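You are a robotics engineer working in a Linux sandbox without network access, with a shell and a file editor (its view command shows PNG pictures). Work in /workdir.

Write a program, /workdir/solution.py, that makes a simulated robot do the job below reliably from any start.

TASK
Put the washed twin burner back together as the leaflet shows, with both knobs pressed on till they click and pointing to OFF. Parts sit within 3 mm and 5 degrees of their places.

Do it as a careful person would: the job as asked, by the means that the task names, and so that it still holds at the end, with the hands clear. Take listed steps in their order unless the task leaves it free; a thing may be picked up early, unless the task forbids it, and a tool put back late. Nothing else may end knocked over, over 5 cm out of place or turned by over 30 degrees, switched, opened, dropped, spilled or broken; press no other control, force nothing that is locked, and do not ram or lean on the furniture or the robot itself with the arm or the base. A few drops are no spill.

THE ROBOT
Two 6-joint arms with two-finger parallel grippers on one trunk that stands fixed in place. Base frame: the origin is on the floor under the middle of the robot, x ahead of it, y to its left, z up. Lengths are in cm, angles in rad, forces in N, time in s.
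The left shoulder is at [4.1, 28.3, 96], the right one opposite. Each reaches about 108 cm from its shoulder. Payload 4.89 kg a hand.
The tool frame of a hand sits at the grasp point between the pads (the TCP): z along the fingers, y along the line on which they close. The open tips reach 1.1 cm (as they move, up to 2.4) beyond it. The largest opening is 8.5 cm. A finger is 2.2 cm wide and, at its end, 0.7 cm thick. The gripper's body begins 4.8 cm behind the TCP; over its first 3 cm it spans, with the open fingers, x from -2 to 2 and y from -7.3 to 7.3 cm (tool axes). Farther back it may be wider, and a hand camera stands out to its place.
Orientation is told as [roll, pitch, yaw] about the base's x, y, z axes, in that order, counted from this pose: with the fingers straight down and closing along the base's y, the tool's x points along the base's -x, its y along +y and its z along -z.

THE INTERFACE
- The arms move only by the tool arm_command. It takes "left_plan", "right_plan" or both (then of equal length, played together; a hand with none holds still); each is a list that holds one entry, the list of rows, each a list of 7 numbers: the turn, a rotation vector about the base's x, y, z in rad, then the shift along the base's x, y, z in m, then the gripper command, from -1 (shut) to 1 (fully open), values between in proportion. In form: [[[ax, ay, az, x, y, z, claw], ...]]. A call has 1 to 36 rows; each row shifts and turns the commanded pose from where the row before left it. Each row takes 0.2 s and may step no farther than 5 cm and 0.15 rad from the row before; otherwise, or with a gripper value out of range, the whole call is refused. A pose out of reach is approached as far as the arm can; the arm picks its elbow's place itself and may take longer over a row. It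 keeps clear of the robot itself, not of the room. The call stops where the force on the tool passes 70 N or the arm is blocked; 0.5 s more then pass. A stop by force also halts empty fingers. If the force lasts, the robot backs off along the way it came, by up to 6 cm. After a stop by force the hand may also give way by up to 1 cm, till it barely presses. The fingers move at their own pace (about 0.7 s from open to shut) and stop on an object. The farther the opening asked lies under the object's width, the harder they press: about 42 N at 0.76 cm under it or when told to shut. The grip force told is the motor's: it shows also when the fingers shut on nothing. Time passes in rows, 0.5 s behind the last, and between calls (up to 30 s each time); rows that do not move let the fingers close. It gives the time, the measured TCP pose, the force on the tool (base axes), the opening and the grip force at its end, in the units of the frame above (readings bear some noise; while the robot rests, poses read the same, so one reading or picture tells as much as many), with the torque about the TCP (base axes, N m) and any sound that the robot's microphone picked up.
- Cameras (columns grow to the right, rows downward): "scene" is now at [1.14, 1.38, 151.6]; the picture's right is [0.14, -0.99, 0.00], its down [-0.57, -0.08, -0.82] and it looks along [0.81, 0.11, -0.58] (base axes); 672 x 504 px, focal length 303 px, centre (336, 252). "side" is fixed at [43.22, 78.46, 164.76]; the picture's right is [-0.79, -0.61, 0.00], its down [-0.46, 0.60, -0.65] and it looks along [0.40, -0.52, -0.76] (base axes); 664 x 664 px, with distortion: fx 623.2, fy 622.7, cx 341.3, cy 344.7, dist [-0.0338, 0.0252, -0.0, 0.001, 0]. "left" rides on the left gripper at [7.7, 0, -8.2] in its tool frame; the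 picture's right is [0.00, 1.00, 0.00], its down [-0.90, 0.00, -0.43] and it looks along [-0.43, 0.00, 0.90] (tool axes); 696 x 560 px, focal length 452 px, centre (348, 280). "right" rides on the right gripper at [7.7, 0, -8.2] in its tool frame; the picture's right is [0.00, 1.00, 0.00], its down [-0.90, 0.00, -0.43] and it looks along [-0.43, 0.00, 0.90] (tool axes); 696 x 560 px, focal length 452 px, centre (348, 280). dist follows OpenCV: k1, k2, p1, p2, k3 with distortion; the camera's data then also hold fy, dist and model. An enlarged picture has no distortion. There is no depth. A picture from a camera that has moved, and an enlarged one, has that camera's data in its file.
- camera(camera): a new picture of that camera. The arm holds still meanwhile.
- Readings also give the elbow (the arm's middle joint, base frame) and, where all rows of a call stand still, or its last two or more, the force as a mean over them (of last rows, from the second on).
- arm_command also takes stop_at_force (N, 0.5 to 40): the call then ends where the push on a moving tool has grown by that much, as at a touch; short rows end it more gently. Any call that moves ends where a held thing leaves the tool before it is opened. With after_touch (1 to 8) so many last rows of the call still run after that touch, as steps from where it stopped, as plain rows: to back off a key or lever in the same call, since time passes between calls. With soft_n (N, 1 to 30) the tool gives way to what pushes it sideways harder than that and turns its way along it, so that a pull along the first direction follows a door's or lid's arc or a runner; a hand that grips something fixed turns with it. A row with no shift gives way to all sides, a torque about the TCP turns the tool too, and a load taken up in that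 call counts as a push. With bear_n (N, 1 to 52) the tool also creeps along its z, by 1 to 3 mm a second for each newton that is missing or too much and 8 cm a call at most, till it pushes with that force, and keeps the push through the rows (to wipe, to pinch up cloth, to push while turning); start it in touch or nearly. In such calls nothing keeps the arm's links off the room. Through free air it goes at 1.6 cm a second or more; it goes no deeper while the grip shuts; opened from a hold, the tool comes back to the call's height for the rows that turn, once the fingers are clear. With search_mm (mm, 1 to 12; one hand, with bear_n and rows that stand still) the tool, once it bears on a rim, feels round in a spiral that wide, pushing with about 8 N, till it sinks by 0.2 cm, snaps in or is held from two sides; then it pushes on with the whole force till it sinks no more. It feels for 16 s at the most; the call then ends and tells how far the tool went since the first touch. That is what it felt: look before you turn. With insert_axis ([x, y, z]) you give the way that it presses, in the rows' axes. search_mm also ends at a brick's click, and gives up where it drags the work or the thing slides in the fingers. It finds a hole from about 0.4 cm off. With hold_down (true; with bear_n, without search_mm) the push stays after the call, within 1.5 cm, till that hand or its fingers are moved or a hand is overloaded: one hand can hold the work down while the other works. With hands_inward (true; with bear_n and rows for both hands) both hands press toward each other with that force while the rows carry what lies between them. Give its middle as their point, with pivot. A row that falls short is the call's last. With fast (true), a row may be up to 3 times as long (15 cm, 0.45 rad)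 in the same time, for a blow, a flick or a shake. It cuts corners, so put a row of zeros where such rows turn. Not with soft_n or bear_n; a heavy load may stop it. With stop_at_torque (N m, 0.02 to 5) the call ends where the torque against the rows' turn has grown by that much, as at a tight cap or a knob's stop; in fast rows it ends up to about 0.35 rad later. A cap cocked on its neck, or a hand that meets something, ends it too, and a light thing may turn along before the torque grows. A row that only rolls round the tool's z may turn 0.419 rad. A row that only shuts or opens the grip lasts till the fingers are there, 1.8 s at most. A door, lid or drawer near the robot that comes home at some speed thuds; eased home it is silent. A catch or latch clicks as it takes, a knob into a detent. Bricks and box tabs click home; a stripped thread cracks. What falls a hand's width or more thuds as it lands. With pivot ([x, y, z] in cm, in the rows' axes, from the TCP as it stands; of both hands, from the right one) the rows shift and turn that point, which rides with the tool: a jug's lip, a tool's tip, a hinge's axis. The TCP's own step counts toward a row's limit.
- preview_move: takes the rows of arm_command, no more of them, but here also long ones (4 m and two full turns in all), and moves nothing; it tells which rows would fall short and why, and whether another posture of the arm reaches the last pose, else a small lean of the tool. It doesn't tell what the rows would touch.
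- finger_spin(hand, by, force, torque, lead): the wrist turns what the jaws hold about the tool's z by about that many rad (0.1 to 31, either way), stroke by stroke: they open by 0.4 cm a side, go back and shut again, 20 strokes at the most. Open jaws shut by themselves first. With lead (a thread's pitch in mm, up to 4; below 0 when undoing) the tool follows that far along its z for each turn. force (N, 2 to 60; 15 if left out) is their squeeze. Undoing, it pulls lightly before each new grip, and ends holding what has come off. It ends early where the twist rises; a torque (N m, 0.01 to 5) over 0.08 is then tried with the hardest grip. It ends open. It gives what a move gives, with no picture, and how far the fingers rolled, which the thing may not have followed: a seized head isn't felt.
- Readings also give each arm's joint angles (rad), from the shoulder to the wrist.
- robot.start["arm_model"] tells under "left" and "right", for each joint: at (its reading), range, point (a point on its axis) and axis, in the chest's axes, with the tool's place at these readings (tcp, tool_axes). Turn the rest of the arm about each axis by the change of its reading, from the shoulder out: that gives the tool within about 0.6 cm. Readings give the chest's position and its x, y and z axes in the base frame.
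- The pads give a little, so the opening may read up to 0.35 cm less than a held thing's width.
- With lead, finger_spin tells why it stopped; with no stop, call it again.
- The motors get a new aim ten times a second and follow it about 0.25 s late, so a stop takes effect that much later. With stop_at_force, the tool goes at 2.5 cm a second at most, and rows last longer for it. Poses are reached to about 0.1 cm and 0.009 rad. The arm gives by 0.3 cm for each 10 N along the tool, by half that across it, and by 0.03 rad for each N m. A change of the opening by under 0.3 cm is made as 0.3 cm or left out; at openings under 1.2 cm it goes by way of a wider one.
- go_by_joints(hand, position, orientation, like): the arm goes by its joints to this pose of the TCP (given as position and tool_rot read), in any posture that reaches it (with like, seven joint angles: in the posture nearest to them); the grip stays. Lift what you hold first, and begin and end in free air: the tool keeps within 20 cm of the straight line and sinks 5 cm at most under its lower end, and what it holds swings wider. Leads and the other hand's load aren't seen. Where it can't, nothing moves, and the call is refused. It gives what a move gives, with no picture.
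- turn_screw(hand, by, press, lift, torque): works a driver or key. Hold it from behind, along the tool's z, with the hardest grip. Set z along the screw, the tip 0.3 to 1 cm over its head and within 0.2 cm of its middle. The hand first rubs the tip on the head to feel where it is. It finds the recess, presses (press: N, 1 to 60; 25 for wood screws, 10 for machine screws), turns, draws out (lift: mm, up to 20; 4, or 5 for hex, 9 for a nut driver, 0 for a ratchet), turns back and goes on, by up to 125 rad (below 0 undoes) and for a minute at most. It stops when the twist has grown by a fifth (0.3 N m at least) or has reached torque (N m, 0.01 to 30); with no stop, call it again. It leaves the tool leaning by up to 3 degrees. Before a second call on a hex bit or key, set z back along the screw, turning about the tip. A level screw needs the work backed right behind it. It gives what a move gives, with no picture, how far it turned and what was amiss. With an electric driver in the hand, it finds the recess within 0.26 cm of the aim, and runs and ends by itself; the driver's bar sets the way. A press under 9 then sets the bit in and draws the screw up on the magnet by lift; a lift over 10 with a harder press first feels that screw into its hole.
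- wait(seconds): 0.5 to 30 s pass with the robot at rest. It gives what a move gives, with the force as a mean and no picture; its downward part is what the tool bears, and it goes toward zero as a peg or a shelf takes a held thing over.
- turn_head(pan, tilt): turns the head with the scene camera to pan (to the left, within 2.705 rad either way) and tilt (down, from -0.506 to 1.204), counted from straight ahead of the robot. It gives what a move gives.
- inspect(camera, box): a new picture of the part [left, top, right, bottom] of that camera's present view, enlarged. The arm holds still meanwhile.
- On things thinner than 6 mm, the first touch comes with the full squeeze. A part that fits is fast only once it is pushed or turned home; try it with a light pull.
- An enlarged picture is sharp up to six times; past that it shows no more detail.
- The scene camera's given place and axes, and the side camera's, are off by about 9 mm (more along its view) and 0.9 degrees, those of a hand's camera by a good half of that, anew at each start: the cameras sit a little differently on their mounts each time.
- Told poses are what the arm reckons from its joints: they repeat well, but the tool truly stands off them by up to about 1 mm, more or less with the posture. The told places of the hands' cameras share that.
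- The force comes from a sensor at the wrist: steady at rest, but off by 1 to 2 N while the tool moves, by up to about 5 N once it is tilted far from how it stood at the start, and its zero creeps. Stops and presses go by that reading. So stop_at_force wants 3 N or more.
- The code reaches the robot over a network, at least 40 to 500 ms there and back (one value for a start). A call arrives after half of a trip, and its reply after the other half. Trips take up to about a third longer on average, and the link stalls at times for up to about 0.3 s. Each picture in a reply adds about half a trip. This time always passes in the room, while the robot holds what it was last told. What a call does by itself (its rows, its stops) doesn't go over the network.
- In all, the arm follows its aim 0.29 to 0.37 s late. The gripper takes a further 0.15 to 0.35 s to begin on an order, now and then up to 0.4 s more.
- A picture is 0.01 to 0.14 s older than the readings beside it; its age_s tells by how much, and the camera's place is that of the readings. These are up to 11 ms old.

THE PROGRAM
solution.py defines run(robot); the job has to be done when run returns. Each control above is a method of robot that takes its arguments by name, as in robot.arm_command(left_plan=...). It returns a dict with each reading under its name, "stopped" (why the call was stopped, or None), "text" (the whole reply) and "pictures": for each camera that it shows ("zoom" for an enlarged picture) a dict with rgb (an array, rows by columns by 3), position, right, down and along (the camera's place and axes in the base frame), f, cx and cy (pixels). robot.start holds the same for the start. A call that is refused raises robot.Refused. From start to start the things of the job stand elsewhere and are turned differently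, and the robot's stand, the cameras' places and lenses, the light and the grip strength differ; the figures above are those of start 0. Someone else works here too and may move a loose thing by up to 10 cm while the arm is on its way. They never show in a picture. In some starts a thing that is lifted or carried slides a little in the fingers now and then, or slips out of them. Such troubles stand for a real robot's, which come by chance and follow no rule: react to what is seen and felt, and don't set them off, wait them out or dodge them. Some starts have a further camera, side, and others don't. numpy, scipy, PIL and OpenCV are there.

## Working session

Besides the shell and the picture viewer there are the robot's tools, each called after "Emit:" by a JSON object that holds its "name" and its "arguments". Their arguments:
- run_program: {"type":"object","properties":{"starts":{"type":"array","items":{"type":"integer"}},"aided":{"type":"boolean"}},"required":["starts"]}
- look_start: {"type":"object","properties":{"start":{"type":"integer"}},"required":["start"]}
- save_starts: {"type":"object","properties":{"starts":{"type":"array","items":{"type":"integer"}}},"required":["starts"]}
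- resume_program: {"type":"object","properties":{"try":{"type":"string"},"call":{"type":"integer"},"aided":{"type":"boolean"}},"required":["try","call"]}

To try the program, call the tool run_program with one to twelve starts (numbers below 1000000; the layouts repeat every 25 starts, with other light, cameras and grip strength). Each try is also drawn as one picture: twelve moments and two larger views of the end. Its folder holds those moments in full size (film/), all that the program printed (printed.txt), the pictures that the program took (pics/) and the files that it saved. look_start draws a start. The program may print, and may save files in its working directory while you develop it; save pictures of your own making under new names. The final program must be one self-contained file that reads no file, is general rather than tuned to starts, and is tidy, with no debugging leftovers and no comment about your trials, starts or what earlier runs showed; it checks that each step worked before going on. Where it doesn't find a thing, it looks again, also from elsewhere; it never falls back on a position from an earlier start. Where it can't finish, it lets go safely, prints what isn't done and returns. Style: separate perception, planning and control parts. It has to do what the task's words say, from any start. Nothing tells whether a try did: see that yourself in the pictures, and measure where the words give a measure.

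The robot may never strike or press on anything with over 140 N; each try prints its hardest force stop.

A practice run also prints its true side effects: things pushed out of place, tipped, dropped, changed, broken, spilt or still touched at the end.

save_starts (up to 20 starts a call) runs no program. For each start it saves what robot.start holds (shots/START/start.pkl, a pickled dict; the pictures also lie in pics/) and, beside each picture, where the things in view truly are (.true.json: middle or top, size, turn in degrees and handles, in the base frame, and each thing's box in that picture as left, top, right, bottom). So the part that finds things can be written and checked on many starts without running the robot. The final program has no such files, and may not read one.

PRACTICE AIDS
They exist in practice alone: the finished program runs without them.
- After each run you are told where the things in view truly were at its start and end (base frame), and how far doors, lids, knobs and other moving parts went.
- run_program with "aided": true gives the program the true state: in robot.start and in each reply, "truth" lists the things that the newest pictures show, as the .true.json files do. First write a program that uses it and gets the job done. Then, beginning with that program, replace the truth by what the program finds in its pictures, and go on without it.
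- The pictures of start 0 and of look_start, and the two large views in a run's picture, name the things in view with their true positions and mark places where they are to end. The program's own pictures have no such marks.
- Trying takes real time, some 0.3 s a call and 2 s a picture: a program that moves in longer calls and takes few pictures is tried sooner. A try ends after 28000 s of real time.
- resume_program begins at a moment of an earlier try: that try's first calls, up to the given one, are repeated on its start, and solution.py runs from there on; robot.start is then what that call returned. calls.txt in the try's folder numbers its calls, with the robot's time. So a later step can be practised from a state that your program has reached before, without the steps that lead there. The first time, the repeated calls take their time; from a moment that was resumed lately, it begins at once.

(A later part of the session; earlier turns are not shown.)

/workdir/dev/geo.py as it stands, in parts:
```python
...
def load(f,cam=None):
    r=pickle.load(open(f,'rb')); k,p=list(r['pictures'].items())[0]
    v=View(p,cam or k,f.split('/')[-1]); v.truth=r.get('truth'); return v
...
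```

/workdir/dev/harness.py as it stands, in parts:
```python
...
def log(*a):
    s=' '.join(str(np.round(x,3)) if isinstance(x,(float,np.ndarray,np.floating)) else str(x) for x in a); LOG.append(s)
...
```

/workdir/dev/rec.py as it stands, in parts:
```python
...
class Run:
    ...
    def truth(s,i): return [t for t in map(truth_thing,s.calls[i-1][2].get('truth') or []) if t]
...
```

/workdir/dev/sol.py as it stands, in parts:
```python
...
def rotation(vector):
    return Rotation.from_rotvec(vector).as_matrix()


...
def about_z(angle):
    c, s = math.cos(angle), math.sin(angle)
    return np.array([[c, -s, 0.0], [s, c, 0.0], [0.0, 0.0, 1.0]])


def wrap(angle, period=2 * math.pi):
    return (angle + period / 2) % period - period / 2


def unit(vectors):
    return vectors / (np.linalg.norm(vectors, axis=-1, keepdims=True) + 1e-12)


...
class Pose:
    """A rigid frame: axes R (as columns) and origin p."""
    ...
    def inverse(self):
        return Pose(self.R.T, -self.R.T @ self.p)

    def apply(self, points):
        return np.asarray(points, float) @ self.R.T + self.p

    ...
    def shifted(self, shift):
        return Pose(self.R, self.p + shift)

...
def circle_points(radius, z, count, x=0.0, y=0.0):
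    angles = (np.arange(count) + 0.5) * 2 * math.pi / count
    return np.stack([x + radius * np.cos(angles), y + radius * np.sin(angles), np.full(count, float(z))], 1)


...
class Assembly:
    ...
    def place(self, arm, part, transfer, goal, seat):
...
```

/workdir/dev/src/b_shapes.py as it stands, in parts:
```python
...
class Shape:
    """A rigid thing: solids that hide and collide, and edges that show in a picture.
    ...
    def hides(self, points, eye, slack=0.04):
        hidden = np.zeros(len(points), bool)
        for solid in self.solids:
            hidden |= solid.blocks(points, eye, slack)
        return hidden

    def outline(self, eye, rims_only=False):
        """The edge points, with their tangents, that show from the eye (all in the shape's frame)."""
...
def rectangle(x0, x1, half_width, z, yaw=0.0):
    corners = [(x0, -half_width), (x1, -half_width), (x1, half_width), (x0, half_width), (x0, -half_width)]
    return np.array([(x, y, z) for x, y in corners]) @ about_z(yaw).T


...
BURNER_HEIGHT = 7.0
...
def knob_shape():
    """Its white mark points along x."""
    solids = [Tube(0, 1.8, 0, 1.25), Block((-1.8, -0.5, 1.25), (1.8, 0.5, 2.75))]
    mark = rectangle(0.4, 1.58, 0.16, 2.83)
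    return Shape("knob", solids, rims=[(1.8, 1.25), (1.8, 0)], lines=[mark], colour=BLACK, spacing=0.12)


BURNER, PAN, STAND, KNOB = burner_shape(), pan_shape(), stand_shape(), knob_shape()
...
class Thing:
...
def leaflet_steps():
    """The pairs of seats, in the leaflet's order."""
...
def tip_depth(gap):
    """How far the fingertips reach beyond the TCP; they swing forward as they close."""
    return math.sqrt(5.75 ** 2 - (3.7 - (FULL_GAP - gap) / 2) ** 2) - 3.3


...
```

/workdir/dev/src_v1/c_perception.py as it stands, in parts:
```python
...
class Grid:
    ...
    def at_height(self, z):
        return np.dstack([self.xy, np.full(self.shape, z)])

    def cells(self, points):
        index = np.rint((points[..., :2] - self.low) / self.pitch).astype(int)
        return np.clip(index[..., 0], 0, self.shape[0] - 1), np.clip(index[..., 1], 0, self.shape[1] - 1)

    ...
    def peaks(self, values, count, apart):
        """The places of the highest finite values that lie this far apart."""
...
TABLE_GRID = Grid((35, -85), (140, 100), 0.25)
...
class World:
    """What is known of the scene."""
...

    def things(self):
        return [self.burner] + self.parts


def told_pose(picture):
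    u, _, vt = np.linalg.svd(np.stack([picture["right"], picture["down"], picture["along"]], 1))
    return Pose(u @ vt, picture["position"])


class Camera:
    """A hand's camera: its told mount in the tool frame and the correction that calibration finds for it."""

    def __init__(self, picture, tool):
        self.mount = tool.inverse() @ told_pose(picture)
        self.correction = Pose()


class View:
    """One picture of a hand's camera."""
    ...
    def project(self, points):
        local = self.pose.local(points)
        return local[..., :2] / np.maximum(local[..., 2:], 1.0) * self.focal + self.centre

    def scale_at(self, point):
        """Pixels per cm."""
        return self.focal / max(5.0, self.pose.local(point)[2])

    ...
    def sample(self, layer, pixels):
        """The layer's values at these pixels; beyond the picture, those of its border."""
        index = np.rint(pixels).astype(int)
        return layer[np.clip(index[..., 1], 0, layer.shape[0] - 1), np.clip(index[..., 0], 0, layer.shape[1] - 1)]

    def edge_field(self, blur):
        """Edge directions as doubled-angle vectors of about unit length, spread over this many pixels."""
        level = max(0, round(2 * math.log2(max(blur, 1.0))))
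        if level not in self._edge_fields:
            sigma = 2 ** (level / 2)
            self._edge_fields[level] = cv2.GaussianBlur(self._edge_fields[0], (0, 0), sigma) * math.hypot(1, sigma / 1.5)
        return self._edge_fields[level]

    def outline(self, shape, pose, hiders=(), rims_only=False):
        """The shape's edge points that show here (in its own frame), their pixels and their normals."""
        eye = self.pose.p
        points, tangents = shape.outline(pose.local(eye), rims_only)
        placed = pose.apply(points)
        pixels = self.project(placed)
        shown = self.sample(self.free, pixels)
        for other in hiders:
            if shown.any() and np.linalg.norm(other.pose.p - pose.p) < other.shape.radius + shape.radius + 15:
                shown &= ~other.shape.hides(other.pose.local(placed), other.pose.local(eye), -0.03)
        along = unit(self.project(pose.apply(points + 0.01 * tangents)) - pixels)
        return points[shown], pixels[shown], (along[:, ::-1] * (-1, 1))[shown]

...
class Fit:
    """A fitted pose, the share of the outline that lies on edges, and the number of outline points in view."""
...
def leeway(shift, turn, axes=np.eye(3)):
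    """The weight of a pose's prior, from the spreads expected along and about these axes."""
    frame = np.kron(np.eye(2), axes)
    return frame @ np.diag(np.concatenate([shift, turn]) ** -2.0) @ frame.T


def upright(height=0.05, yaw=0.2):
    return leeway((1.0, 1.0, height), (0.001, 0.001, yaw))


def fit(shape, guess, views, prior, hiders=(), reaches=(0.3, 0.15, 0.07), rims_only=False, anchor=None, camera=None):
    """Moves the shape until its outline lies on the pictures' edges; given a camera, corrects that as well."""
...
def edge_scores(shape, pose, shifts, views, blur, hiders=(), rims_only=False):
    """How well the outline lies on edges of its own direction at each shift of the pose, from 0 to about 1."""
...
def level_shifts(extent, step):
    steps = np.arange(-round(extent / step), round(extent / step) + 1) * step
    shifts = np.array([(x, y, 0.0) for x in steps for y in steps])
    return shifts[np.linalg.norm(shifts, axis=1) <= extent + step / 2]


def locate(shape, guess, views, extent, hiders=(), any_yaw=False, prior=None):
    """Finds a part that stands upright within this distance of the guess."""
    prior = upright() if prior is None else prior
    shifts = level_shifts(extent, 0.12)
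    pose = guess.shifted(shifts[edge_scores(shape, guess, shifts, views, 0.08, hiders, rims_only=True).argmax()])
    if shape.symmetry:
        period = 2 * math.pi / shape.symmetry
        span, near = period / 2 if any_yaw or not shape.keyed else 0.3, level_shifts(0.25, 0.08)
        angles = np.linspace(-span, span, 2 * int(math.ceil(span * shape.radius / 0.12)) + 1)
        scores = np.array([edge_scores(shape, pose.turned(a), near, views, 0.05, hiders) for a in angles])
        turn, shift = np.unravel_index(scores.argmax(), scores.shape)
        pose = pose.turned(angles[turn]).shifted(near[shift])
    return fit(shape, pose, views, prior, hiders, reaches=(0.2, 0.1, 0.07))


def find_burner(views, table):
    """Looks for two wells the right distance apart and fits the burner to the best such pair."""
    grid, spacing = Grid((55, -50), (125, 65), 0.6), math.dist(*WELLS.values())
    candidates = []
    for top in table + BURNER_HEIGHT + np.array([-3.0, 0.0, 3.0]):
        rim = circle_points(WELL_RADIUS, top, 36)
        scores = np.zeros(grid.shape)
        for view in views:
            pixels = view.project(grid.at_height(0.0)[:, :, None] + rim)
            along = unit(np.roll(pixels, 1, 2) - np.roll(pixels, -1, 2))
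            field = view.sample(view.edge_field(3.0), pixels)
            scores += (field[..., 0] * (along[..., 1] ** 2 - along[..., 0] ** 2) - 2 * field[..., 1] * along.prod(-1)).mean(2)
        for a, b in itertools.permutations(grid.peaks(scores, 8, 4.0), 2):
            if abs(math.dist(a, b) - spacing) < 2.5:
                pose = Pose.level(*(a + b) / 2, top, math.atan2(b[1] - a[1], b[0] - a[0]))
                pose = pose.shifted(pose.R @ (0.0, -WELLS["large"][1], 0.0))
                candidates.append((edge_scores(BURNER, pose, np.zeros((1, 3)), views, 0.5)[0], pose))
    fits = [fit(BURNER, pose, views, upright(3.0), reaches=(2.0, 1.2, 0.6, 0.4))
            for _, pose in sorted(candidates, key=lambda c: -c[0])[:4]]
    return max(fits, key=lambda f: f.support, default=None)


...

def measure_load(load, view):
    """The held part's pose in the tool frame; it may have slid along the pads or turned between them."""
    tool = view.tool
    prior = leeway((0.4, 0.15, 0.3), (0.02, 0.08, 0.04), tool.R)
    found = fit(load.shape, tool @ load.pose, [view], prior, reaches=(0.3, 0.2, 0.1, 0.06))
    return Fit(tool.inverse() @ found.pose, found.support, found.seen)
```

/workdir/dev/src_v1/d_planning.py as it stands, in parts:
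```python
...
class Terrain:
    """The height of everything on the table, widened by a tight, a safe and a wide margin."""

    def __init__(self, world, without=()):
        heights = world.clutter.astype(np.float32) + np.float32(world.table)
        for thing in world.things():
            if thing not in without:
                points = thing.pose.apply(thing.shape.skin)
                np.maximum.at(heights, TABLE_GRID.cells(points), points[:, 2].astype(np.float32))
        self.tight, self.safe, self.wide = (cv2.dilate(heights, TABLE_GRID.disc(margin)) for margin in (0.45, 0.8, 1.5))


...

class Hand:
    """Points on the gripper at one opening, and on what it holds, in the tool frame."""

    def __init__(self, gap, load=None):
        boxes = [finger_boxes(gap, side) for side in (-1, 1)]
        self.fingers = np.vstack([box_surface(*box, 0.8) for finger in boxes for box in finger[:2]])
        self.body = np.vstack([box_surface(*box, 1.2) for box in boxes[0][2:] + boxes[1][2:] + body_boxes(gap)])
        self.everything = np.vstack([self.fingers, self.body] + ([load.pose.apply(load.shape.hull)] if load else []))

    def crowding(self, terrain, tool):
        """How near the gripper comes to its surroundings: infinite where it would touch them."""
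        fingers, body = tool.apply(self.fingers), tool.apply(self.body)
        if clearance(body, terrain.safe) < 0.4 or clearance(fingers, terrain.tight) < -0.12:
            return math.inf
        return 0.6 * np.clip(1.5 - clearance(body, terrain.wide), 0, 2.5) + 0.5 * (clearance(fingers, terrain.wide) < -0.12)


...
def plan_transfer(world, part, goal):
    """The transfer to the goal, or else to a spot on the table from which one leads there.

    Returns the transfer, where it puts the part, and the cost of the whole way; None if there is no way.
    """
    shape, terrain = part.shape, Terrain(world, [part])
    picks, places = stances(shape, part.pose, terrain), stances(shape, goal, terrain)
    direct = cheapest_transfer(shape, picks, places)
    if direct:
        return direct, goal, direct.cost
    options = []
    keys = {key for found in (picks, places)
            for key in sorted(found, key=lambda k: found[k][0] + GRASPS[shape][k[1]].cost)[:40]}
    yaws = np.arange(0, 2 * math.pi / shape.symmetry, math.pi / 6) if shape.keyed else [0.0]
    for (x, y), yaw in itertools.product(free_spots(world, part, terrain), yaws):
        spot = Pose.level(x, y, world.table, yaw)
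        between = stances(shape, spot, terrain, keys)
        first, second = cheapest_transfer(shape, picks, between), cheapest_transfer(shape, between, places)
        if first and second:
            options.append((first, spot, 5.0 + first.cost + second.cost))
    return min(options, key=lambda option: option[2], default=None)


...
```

View /workdir/view/m.png

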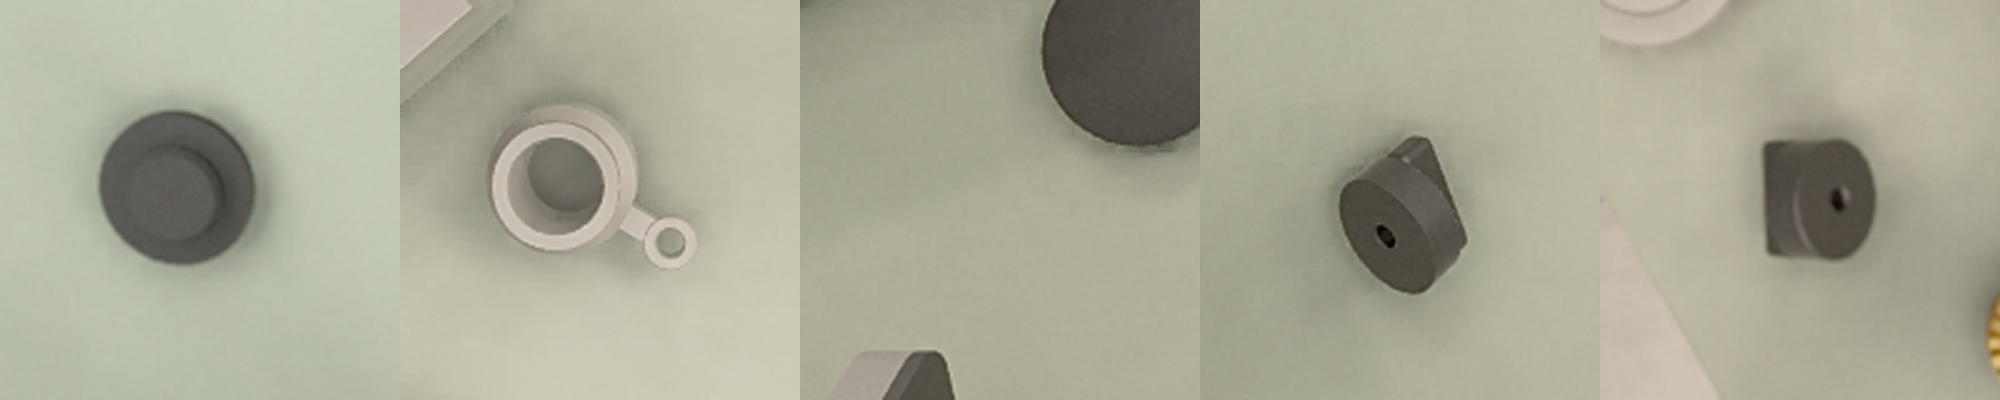

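```bash
cd /workdir/dev; python3 - <<'E'
p='src/b_shapes.py'; s=open(p).read()
s=s.replace('''    mark = rectangle(0.4, 1.58, 0.16, 2.83)
    return Shape("knob", solids, rims=[(1.8, 1.25), (1.8, 0)], lines=[mark], colour=BLACK, spacing=0.12)''','''    mark, bar = rectangle(0.4, 1.58, 0.16, 2.83), rectangle(-1.76, 1.76, 0.47, 2.73)
    return Shape("knob", solids, rims=[(1.8, 1.25), (1.8, 0), (0.33, 0)], lines=[mark, bar], colour=BLACK, spacing=0.12)''')
open(p,'w').write(s)

p='src/c_perception.py'; s=open(p).read()
s=s.replace('''    def things(self):
        return [self.burner] + self.parts
''','''    def things(self, *without):
        return [thing for thing in [self.burner] + self.parts if thing not in without]

    def heights(self, *without):
        """The height of the known things, and of the table between them, over each cell."""
        heights = np.full(TABLE_GRID.shape, self.table, np.float32)
        for thing in self.things(*without):
            points = thing.pose.apply(thing.shape.skin)
            np.maximum.at(heights, TABLE_GRID.cells(points), points[:, 2].astype(np.float32))
        return cv2.morphologyEx(heights, cv2.MORPH_CLOSE, TABLE_GRID.disc(0.25))


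def clearance(points, heights):
    return (points[..., 2] - heights[TABLE_GRID.cells(points)]).min(-1)
''')
s=s.replace('''    """A hand's camera: its told mount in the tool frame and the correction that calibration finds for it."""
''','''    """A hand's camera: its told mount in the tool frame, the correction of that, and how it renders colours."""
''')
s=s.replace('''        self.correction = Pose()

''','''        self.correction = Pose()
        self.steel = self.tabletop = None

''')
s=s.replace('''    def edge_field(self, blur):''','''    def shows(self, points, hiders):
        """Which of the points lie in the picture with nothing known in front of them."""
        shown = self.sample(self.free, self.project(points))
        for other in hiders:
            local, eye = other.pose.local(points[shown]), other.pose.local(self.pose.p)
            hidden = np.linalg.norm(np.cross(unit(eye - local), local), axis=1) < other.shape.radius + 3.0
            hidden[hidden] = other.shape.hides(local[hidden], eye, -0.03)
            shown[shown] = ~hidden
        return shown

    def tints(self):
        """For each pixel the logarithms of red over green, of blue over green and of green."""
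        red, green, blue = cv2.split(np.log(cv2.GaussianBlur(self.image, (0, 0), 0.9) + 4.0))
        return np.dstack([red - green, blue - green, green])

    @functools.cached_property
    def colours(self):
        tints, green = self.tints(), (self.camera.tabletop - self.camera.steel)[:2]
        hue, light = tints[..., :2] - self.camera.steel[:2], tints[..., 2] - self.camera.tabletop[2]
        tests = {BRASS: (hue[..., 1] < -0.25) & (hue[..., 0] > 0.0), BLUE: hue[..., 1] - hue[..., 0] > 0.13,
                 TABLE_COLOUR: (hue @ green > 0.5 * green @ green) & (light > -1.0), BLACK: light < -0.6}
        return np.select(list(tests.values()), list(tests), GREY).astype(np.uint8)

    def edge_field(self, blur):''')
s=s.replace('''        eye = self.pose.p
        points, tangents = shape.outline(pose.local(eye), rims_only)
        placed = pose.apply(points)
        pixels = self.project(placed)
        shown = self.sample(self.free, pixels)
        for other in hiders:
            if shown.any() and np.linalg.norm(other.pose.p - pose.p) < other.shape.radius + shape.radius + 15:
                shown &= ~other.shape.hides(other.pose.local(placed), other.pose.local(eye), -0.03)
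''','''        points, tangents = shape.outline(pose.local(self.pose.p), rims_only)
        placed = pose.apply(points)
        pixels, shown = self.project(placed), self.shows(placed, nearby(hiders, pose.p, shape.radius + 12.0))
''')
s=s.replace('''def told_pose(picture):''','''def nearby(things, place, distance):
    return [thing for thing in things if np.linalg.norm(thing.pose.p - place) < thing.shape.radius + distance]


def told_pose(picture):''')
i=s.index('def measure_load')
s=s[:i]+'''def learn_colours(camera, views, world):
    """Notes how the steel of the burner and the table round it look to this camera."""
    plate = world.burner.pose.apply([(x, y, 0.1) for x in range(-20, 21, 2) for y in (-11, -6, -5, 11)])
    table = world.burner.pose.apply([(x, y, -BURNER_HEIGHT) for x in range(-30, 31, 2) for y in range(-20, 17, 2)])
    camera.steel, camera.tabletop = (
        np.median(np.vstack([view.sample(view.tints(), view.project(points[view.shows(points, [world.burner])]))
                             for view in views]), 0) for points in (plate, table))


def colour_share(points, colour, views, hiders):
    """For each point, the share of the views showing it in which it has this colour, and how many those are."""
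    hits, count = np.zeros(points.shape[:-1], np.float32), np.zeros(points.shape[:-1], np.float32)
    for view in views:
        shown = view.shows(points, hiders)
        hits[shown] += view.sample(view.colours, view.project(points[shown])) == colour
        count += shown
    return hits / np.maximum(count, 1), count


def map_table(world, views):
    """Finds the table's extent, and how tall whatever else stands on it can be."""
    share, count = colour_share(TABLE_GRID.at_height(world.table), TABLE_COLOUR, views, world.things())
    bare = cv2.morphologyEx((share > 0.3).astype(np.uint8), cv2.MORPH_OPEN, TABLE_GRID.disc(2.0))
    extent = cv2.fillConvexPoly(np.zeros_like(bare), cv2.convexHull(cv2.findNonZero(bare)), 1)
    covered = cv2.morphologyEx(extent & (share <= 0.3) & (count > 0), cv2.MORPH_OPEN, TABLE_GRID.disc(0.75)) > 0
    world.tabletop, world.clutter = extent > 0, np.zeros(TABLE_GRID.shape)
    for height in np.arange(2.0, 31.0, 2.0):
        world.clutter[covered] = height
        points = TABLE_GRID.at_height(world.table + height)[covered]
        covered[covered] = colour_share(points, TABLE_COLOUR, views, [])[0] == 0


def attitudes(shape, flat):
    """Rotations in which a part may lie: upright and upside down, or else leaning in every way."""
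    if flat:
        return [np.eye(3), rotation([math.pi, 0.0, 0.0])]
    leans = (7, 14, 22, 32, 45, 60, 75, 90, 110, 131, 150, 165) if shape.radius < 6 else (4, 8, 13, 19, 26, 35, 45, 60, 75)
    return [about_z(azimuth) @ rotation([lean, 0.0, 0.0]) for lean in np.radians(leans)
            for azimuth in np.linspace(0, 2 * math.pi, int(8 + 12 * math.sin(lean)), endpoint=False)]


class Search:
    """The search for a part that lies anywhere and anyhow, on the table or on other things."""
    CONVINCING, PLAUSIBLE = 0.55, 0.35

    def __init__(self, shape, views, world):
        self.shape, self.views, self.world = shape, views, world
        heights, disc = world.heights(), TABLE_GRID.disc(0.35)
        self.lowest, self.highest = cv2.erode(heights, disc), cv2.dilate(heights, disc)
        self.ground = cv2.morphologyEx(heights, cv2.MORPH_OPEN, TABLE_GRID.disc(1.0))

    def likely_places(self, region, count):
        """Where a spot of the part's size and colour stands out from what is round it."""
        waist, share = self.shape.waist, np.zeros(TABLE_GRID.shape, np.float32)
        wider = cv2.dilate(region.astype(np.uint8), np.ones((1 + 8 * int(waist.outer + 2),) * 2, np.uint8)) > 0
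        points = np.dstack([TABLE_GRID.xy, self.ground + 0.8])[wider]
        alike = [thing for thing in self.world.parts if thing.shape.colour == self.shape.colour]
        share[wider] = colour_share(points, self.shape.colour, self.views, [self.world.burner] + alike)[0]
        body = TABLE_GRID.disc(waist.outer, waist.inner - 0.3)
        surround = TABLE_GRID.disc(waist.outer + 1.8, waist.outer + 0.6)
        inside, outside = (cv2.filter2D(share, -1, kernel / kernel.sum()) for kernel in (body, surround))
        return TABLE_GRID.peaks(np.where(region & (inside - outside > 0.08), inside - outside, -np.inf), count, waist.outer)

    def views_of(self, place, count=3):
        """The views that show most of the place, the nearer ones first."""
        centre = np.append(place[:2], self.ground[TABLE_GRID.cells(place)] + 1.0)
        points = centre + circle_points(self.shape.waist.outer, 0.0, 16)
        merits = [view.shows(points, [self.world.burner]).mean() ** 2 * view.scale_at(centre) for view in self.views]
        return [self.views[i] for i in np.argsort(merits)[::-1][:count] if merits[i] > 0]

    def guesses(self, place, extent, flat):
        """For each attitude, the resting pose near the place in which the rims lie best on edges: (score, pose)."""
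        shape, views = self.shape, self.views_of(place)
        step = 0.14 + 0.04 * shape.radius if flat else 0.2 + 0.07 * shape.radius
        for attitude in attitudes(shape, flat):
            pose, shifts = Pose(attitude, np.append(place, 0.0) - attitude @ shape.middle), level_shifts(extent, step)
            sunk = -clearance(pose.apply(shape.hull[::3]) + shifts[:, None], self.lowest)
            shifts[:, 2] = sunk
            for level in np.unique(np.rint((sunk - sunk.min()) / 4.0)):
                some = shifts[np.rint((sunk - sunk.min()) / 4.0) == level]
                base = some[np.linalg.norm(some[:, :2], axis=1).argmin()]
                scores = edge_scores(shape, pose.shifted(base), some - base, views, 0.5 * step, [self.world.burner], True)
                yield scores.max(), pose.shifted(some[scores.argmax()])

    def refine(self, pose):
        """The pose fitted to the pictures, and its merit: the edges' support, less what speaks against it."""
        shape, views, hiders = self.shape, self.views_of(pose.p, 4), self.world.things()
        if not views:
            return Fit(pose, 0.0, 0)
        loose = leeway((1.0, 1.0, 0.4), (0.12, 0.12, 0.12))
        pose = fit(shape, pose, views, loose, hiders, (0.25 + 0.05 * shape.radius, 0.3, 0.15), rims_only=True).pose
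        found = fit(shape, best_turn(shape, pose, views, hiders, any_turn=True), views, loose, hiders, (0.2, 0.1, 0.07))
        hull = found.pose.apply(shape.hull)
        astray = max(0.0, -clearance(hull, self.lowest) - 0.25, clearance(hull, self.highest) - 0.25)
        share, count = colour_share(found.pose.apply(shape.core), shape.colour, views, hiders)
        coloured = (share * count).sum() / max(count.sum(), 8)
        merit = found.support * min(1.0, found.seen / 60, 0.2 + 1.1 * coloured) - 0.5 * min(astray, 0.6)
        return Fit(found.pose, merit, found.seen)

    def best_of(self, guesses, count):
        ranked = sorted(guesses, key=lambda guess: -guess[0])[:count]
        return max((self.refine(pose) for _, pose in ranked), key=lambda found: found.support, default=Fit(Pose(), 0.0, 0))

    def run(self, region, hints=(), any_attitude=True):
        """The best fit in the region. Round each hint, every place is tried whatever its colour."""
        places = self.likely_places(region, 4)
        tiles = [hint[:2] + shift[:2] for hint in hints for shift in level_shifts(8.0, 4.0)]
        flat = [guess for place in places for guess in self.guesses(place, 1.5, True)]
        tiled = [guess for tile in tiles for guess in self.guesses(tile, 3.0, True)]
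        fits = [self.best_of(flat, 4), self.best_of(tiled, 4)]
        if any_attitude and max(found.support for found in fits) < self.CONVINCING + 0.15:
            places = places[:3] + [fits[1].pose.apply(self.shape.middle)[:2]] * bool(tiled)
            fits += [self.best_of(self.guesses(place, 1.5, False), 5) for place in places]
        return max(fits, key=lambda found: found.support)


def measure_load(load, view):
    """The held part's pose in the tool frame; it may have slid along the pads or turned between them."""
    tool, shape = view.tool, load.shape
    prior = leeway((0.4, 0.15, 0.3), (0.06 if shape is PAN else 0.02, 0.08, 0.04), tool.R)
    found = fit(shape, tool @ load.pose, [view], prior, reaches=(0.3, 0.2, 0.1, 0.06))
    if found.support < 0.55:
        pads = tool @ Pose(p=(0.0, 0.0, tip_depth(view.gap) - 0.5))
        axis = np.eye(3)[0 if shape is PAN else 1]
        turned = [pads @ Pose(rotation(angle * axis)) @ pads.inverse() @ tool @ load.pose
                  for angle in np.arange(-0.3, 0.31, 0.025)]
        slides = np.array([(x, 0.0, z) for x in np.arange(-1.2, 1.21, 0.1) for z in np.arange(-0.3, 1.0, 0.15)]) @ tool.R.T
        scores = np.array([edge_scores(shape, pose, slides, [view], 0.08) for pose in turned])
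        turn, slide = np.unravel_index(scores.argmax(), scores.shape)
        again = fit(shape, turned[turn].shifted(slides[slide]), [view], prior, reaches=(0.2, 0.1, 0.06))
        found = max(found, again, key=lambda f: f.support)
    return Fit(tool.inverse() @ found.pose, found.support, found.seen)
'''
a=s.index('def locate('); b=s.index('def find_burner')
s=s[:a]+'''def best_turn(shape, pose, views, hiders, any_turn=False):
    """The pose, turned about the part's own axis to where its whole outline fits best."""
    if not shape.symmetry:
        return pose
    span, near = math.pi / shape.symmetry if any_turn or not shape.keyed else 0.3, level_shifts(0.25, 0.08)
    angles = np.linspace(-span, span, 2 * int(math.ceil(span * shape.radius / 0.15)) + 1)
    scores = np.array([edge_scores(shape, pose.turned(angle), near, views, 0.05, hiders) for angle in angles])
    turn, shift = np.unravel_index(scores.argmax(), scores.shape)
    return pose.turned(angles[turn]).shifted(near[shift])


def locate(shape, guess, views, extent, hiders=()):
    """Finds a part that lies as guessed, within this distance of the guess."""
    prior = upright() if guess.lean < 0.01 else leeway((1.0, 1.0, 0.15), (0.05, 0.05, 0.1))
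    shifts = level_shifts(extent, 0.12)
    pose = guess.shifted(shifts[edge_scores(shape, guess, shifts, views, 0.08, hiders, rims_only=True).argmax()])
    return fit(shape, best_turn(shape, pose, views, hiders), views, prior, hiders, reaches=(0.2, 0.1, 0.07))


'''+s[b:]
open(p,'w').write(s)

p='src/d_planning.py'; s=open(p).read()
a=s.index('    def __init__(self, world, without=())'); b=s.index('class Hand')
s=s[:a]+'''    def __init__(self, world, *without):
        heights = np.maximum(world.heights(*without), (world.table + world.clutter).astype(np.float32))
        self.tight, self.safe, self.wide = (cv2.dilate(heights, TABLE_GRID.disc(margin)) for margin in (0.45, 0.8, 1.5))


'''+s[b:]
s=s.replace("Terrain(world, [part])","Terrain(world, part)")
open(p,'w').write(s)
E
cat > t8.py <<'E'
from rec import *
import time
np.set_printoptions(precision=2,suppress=True,linewidth=160)
def world_of(r):
    idx=sorted(r.file)[:16]; V=[r.view(i) for i in idx]
    w=World(); T={}
    for i in idx:
        for t in r.truth(i): T[(t.shape.name,tuple(t.pose.p.round(1)))]=t
    T=list(T.values()); b=[t for t in T if t.shape is BURNER][0]
    w.burner=Thing(BURNER,fit(BURNER,b.pose,V[:6],upright(3.0)).pose); w.table=w.burner.pose.p[2]-7
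    for k in (0,8): learn_colours(V[k].camera,V[k:k+6],w)
    return w,V,T
if __name__=='__main__':
  for name in sys.argv[1:]:
    r=Run(name); w,V,T=world_of(r); t0=time.time()
    map_table(w,V); print('map',time.time()-t0)
    for seats in leaflet_steps():
        for seat in seats:
            t0=time.time(); f=Search(seat.shape,V,w).run(w.tabletop&(w.heights()<w.table+3),any_attitude=False)
            t=min([t for t in T if t.shape is seat.shape],key=lambda t:np.linalg.norm(t.pose.p-f.pose.p))
            print('%-18s'%seat.shape.name,'%.2f'%f.support,f.seen,f.pose.p-t.pose.p,'lean %.1f'%math.degrees(f.pose.lean),'yaw %.1f'%math.degrees(wrap(f.pose.yaw-t.pose.yaw,2*math.pi/seat.shape.symmetry)) if seat.shape.keyed else '','t %.1f'%(time.time()-t0))
            w.parts.append(Thing(seat.shape,f.pose))
    map_table(w,V)
    h=np.maximum(w.heights()-w.table,w.clutter); im=cv2.applyColorMap(np.clip(h*20,0,255).astype(np.uint8),cv2.COLORMAP_JET); im[~w.tabletop]//=3
    pal=np.array([(80,160,80),(0,0,0),(160,160,160),(255,0,0),(0,200,255)],np.uint8)
    cv2.imwrite('/workdir/view/m.png',np.vstack([np.hstack([im[::-1,::-1],np.zeros((420,652,3),np.uint8)]),np.hstack([pal[V[2].colours],pal[V[14].colours]])]))
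E
python3 build.py; python3 t8.py 008_start2
```

```text
map 1.5871257781982422
drip pan           0.94 905 [ 0.01  0.06 -0.02] lean 0.2  t 1.5
drip pan           0.89 1183 [ 0.03  0.08 -0.19] lean 0.2  t 1.5
large burner head  0.94 835 [-0.03  0.07 -0.14] lean 0.2 yaw 0.3 t 6.7
small burner head  0.91 722 [-0.01  0.09 -0.05] lean 0.8 yaw 0.5 t 4.5
large flame ring   0.97 901 [-0.08  0.05 -0.11] lean 0.3  t 1.5
small flame ring   0.96 709 [-0.03  0.03 -0.11] lean 0.7  t 1.4
large burner cap   0.97 215 [-0.07  0.11 -0.09] lean 1.6  t 1.2
small burner cap   0.96 333 [ 0.01  0.04 -0.18] lean 0.2  t 1.4
pan stand          0.96 579 [ 0.05  0.06 -0.16] lean 0.8 yaw -0.0 t 4.8
pan stand          0.91 809 [-0.04  0.04 -0.13] lean 0.3 yaw 0.1 t 4.8
knob               0.92 914 [-0.07  0.07 -0.12] lean 1.2 yaw 1.1 t 4.3
knob               0.86 856 [-0.03  0.11 -0.05] lean 1.5 yaw 3.7 t 3.1
```

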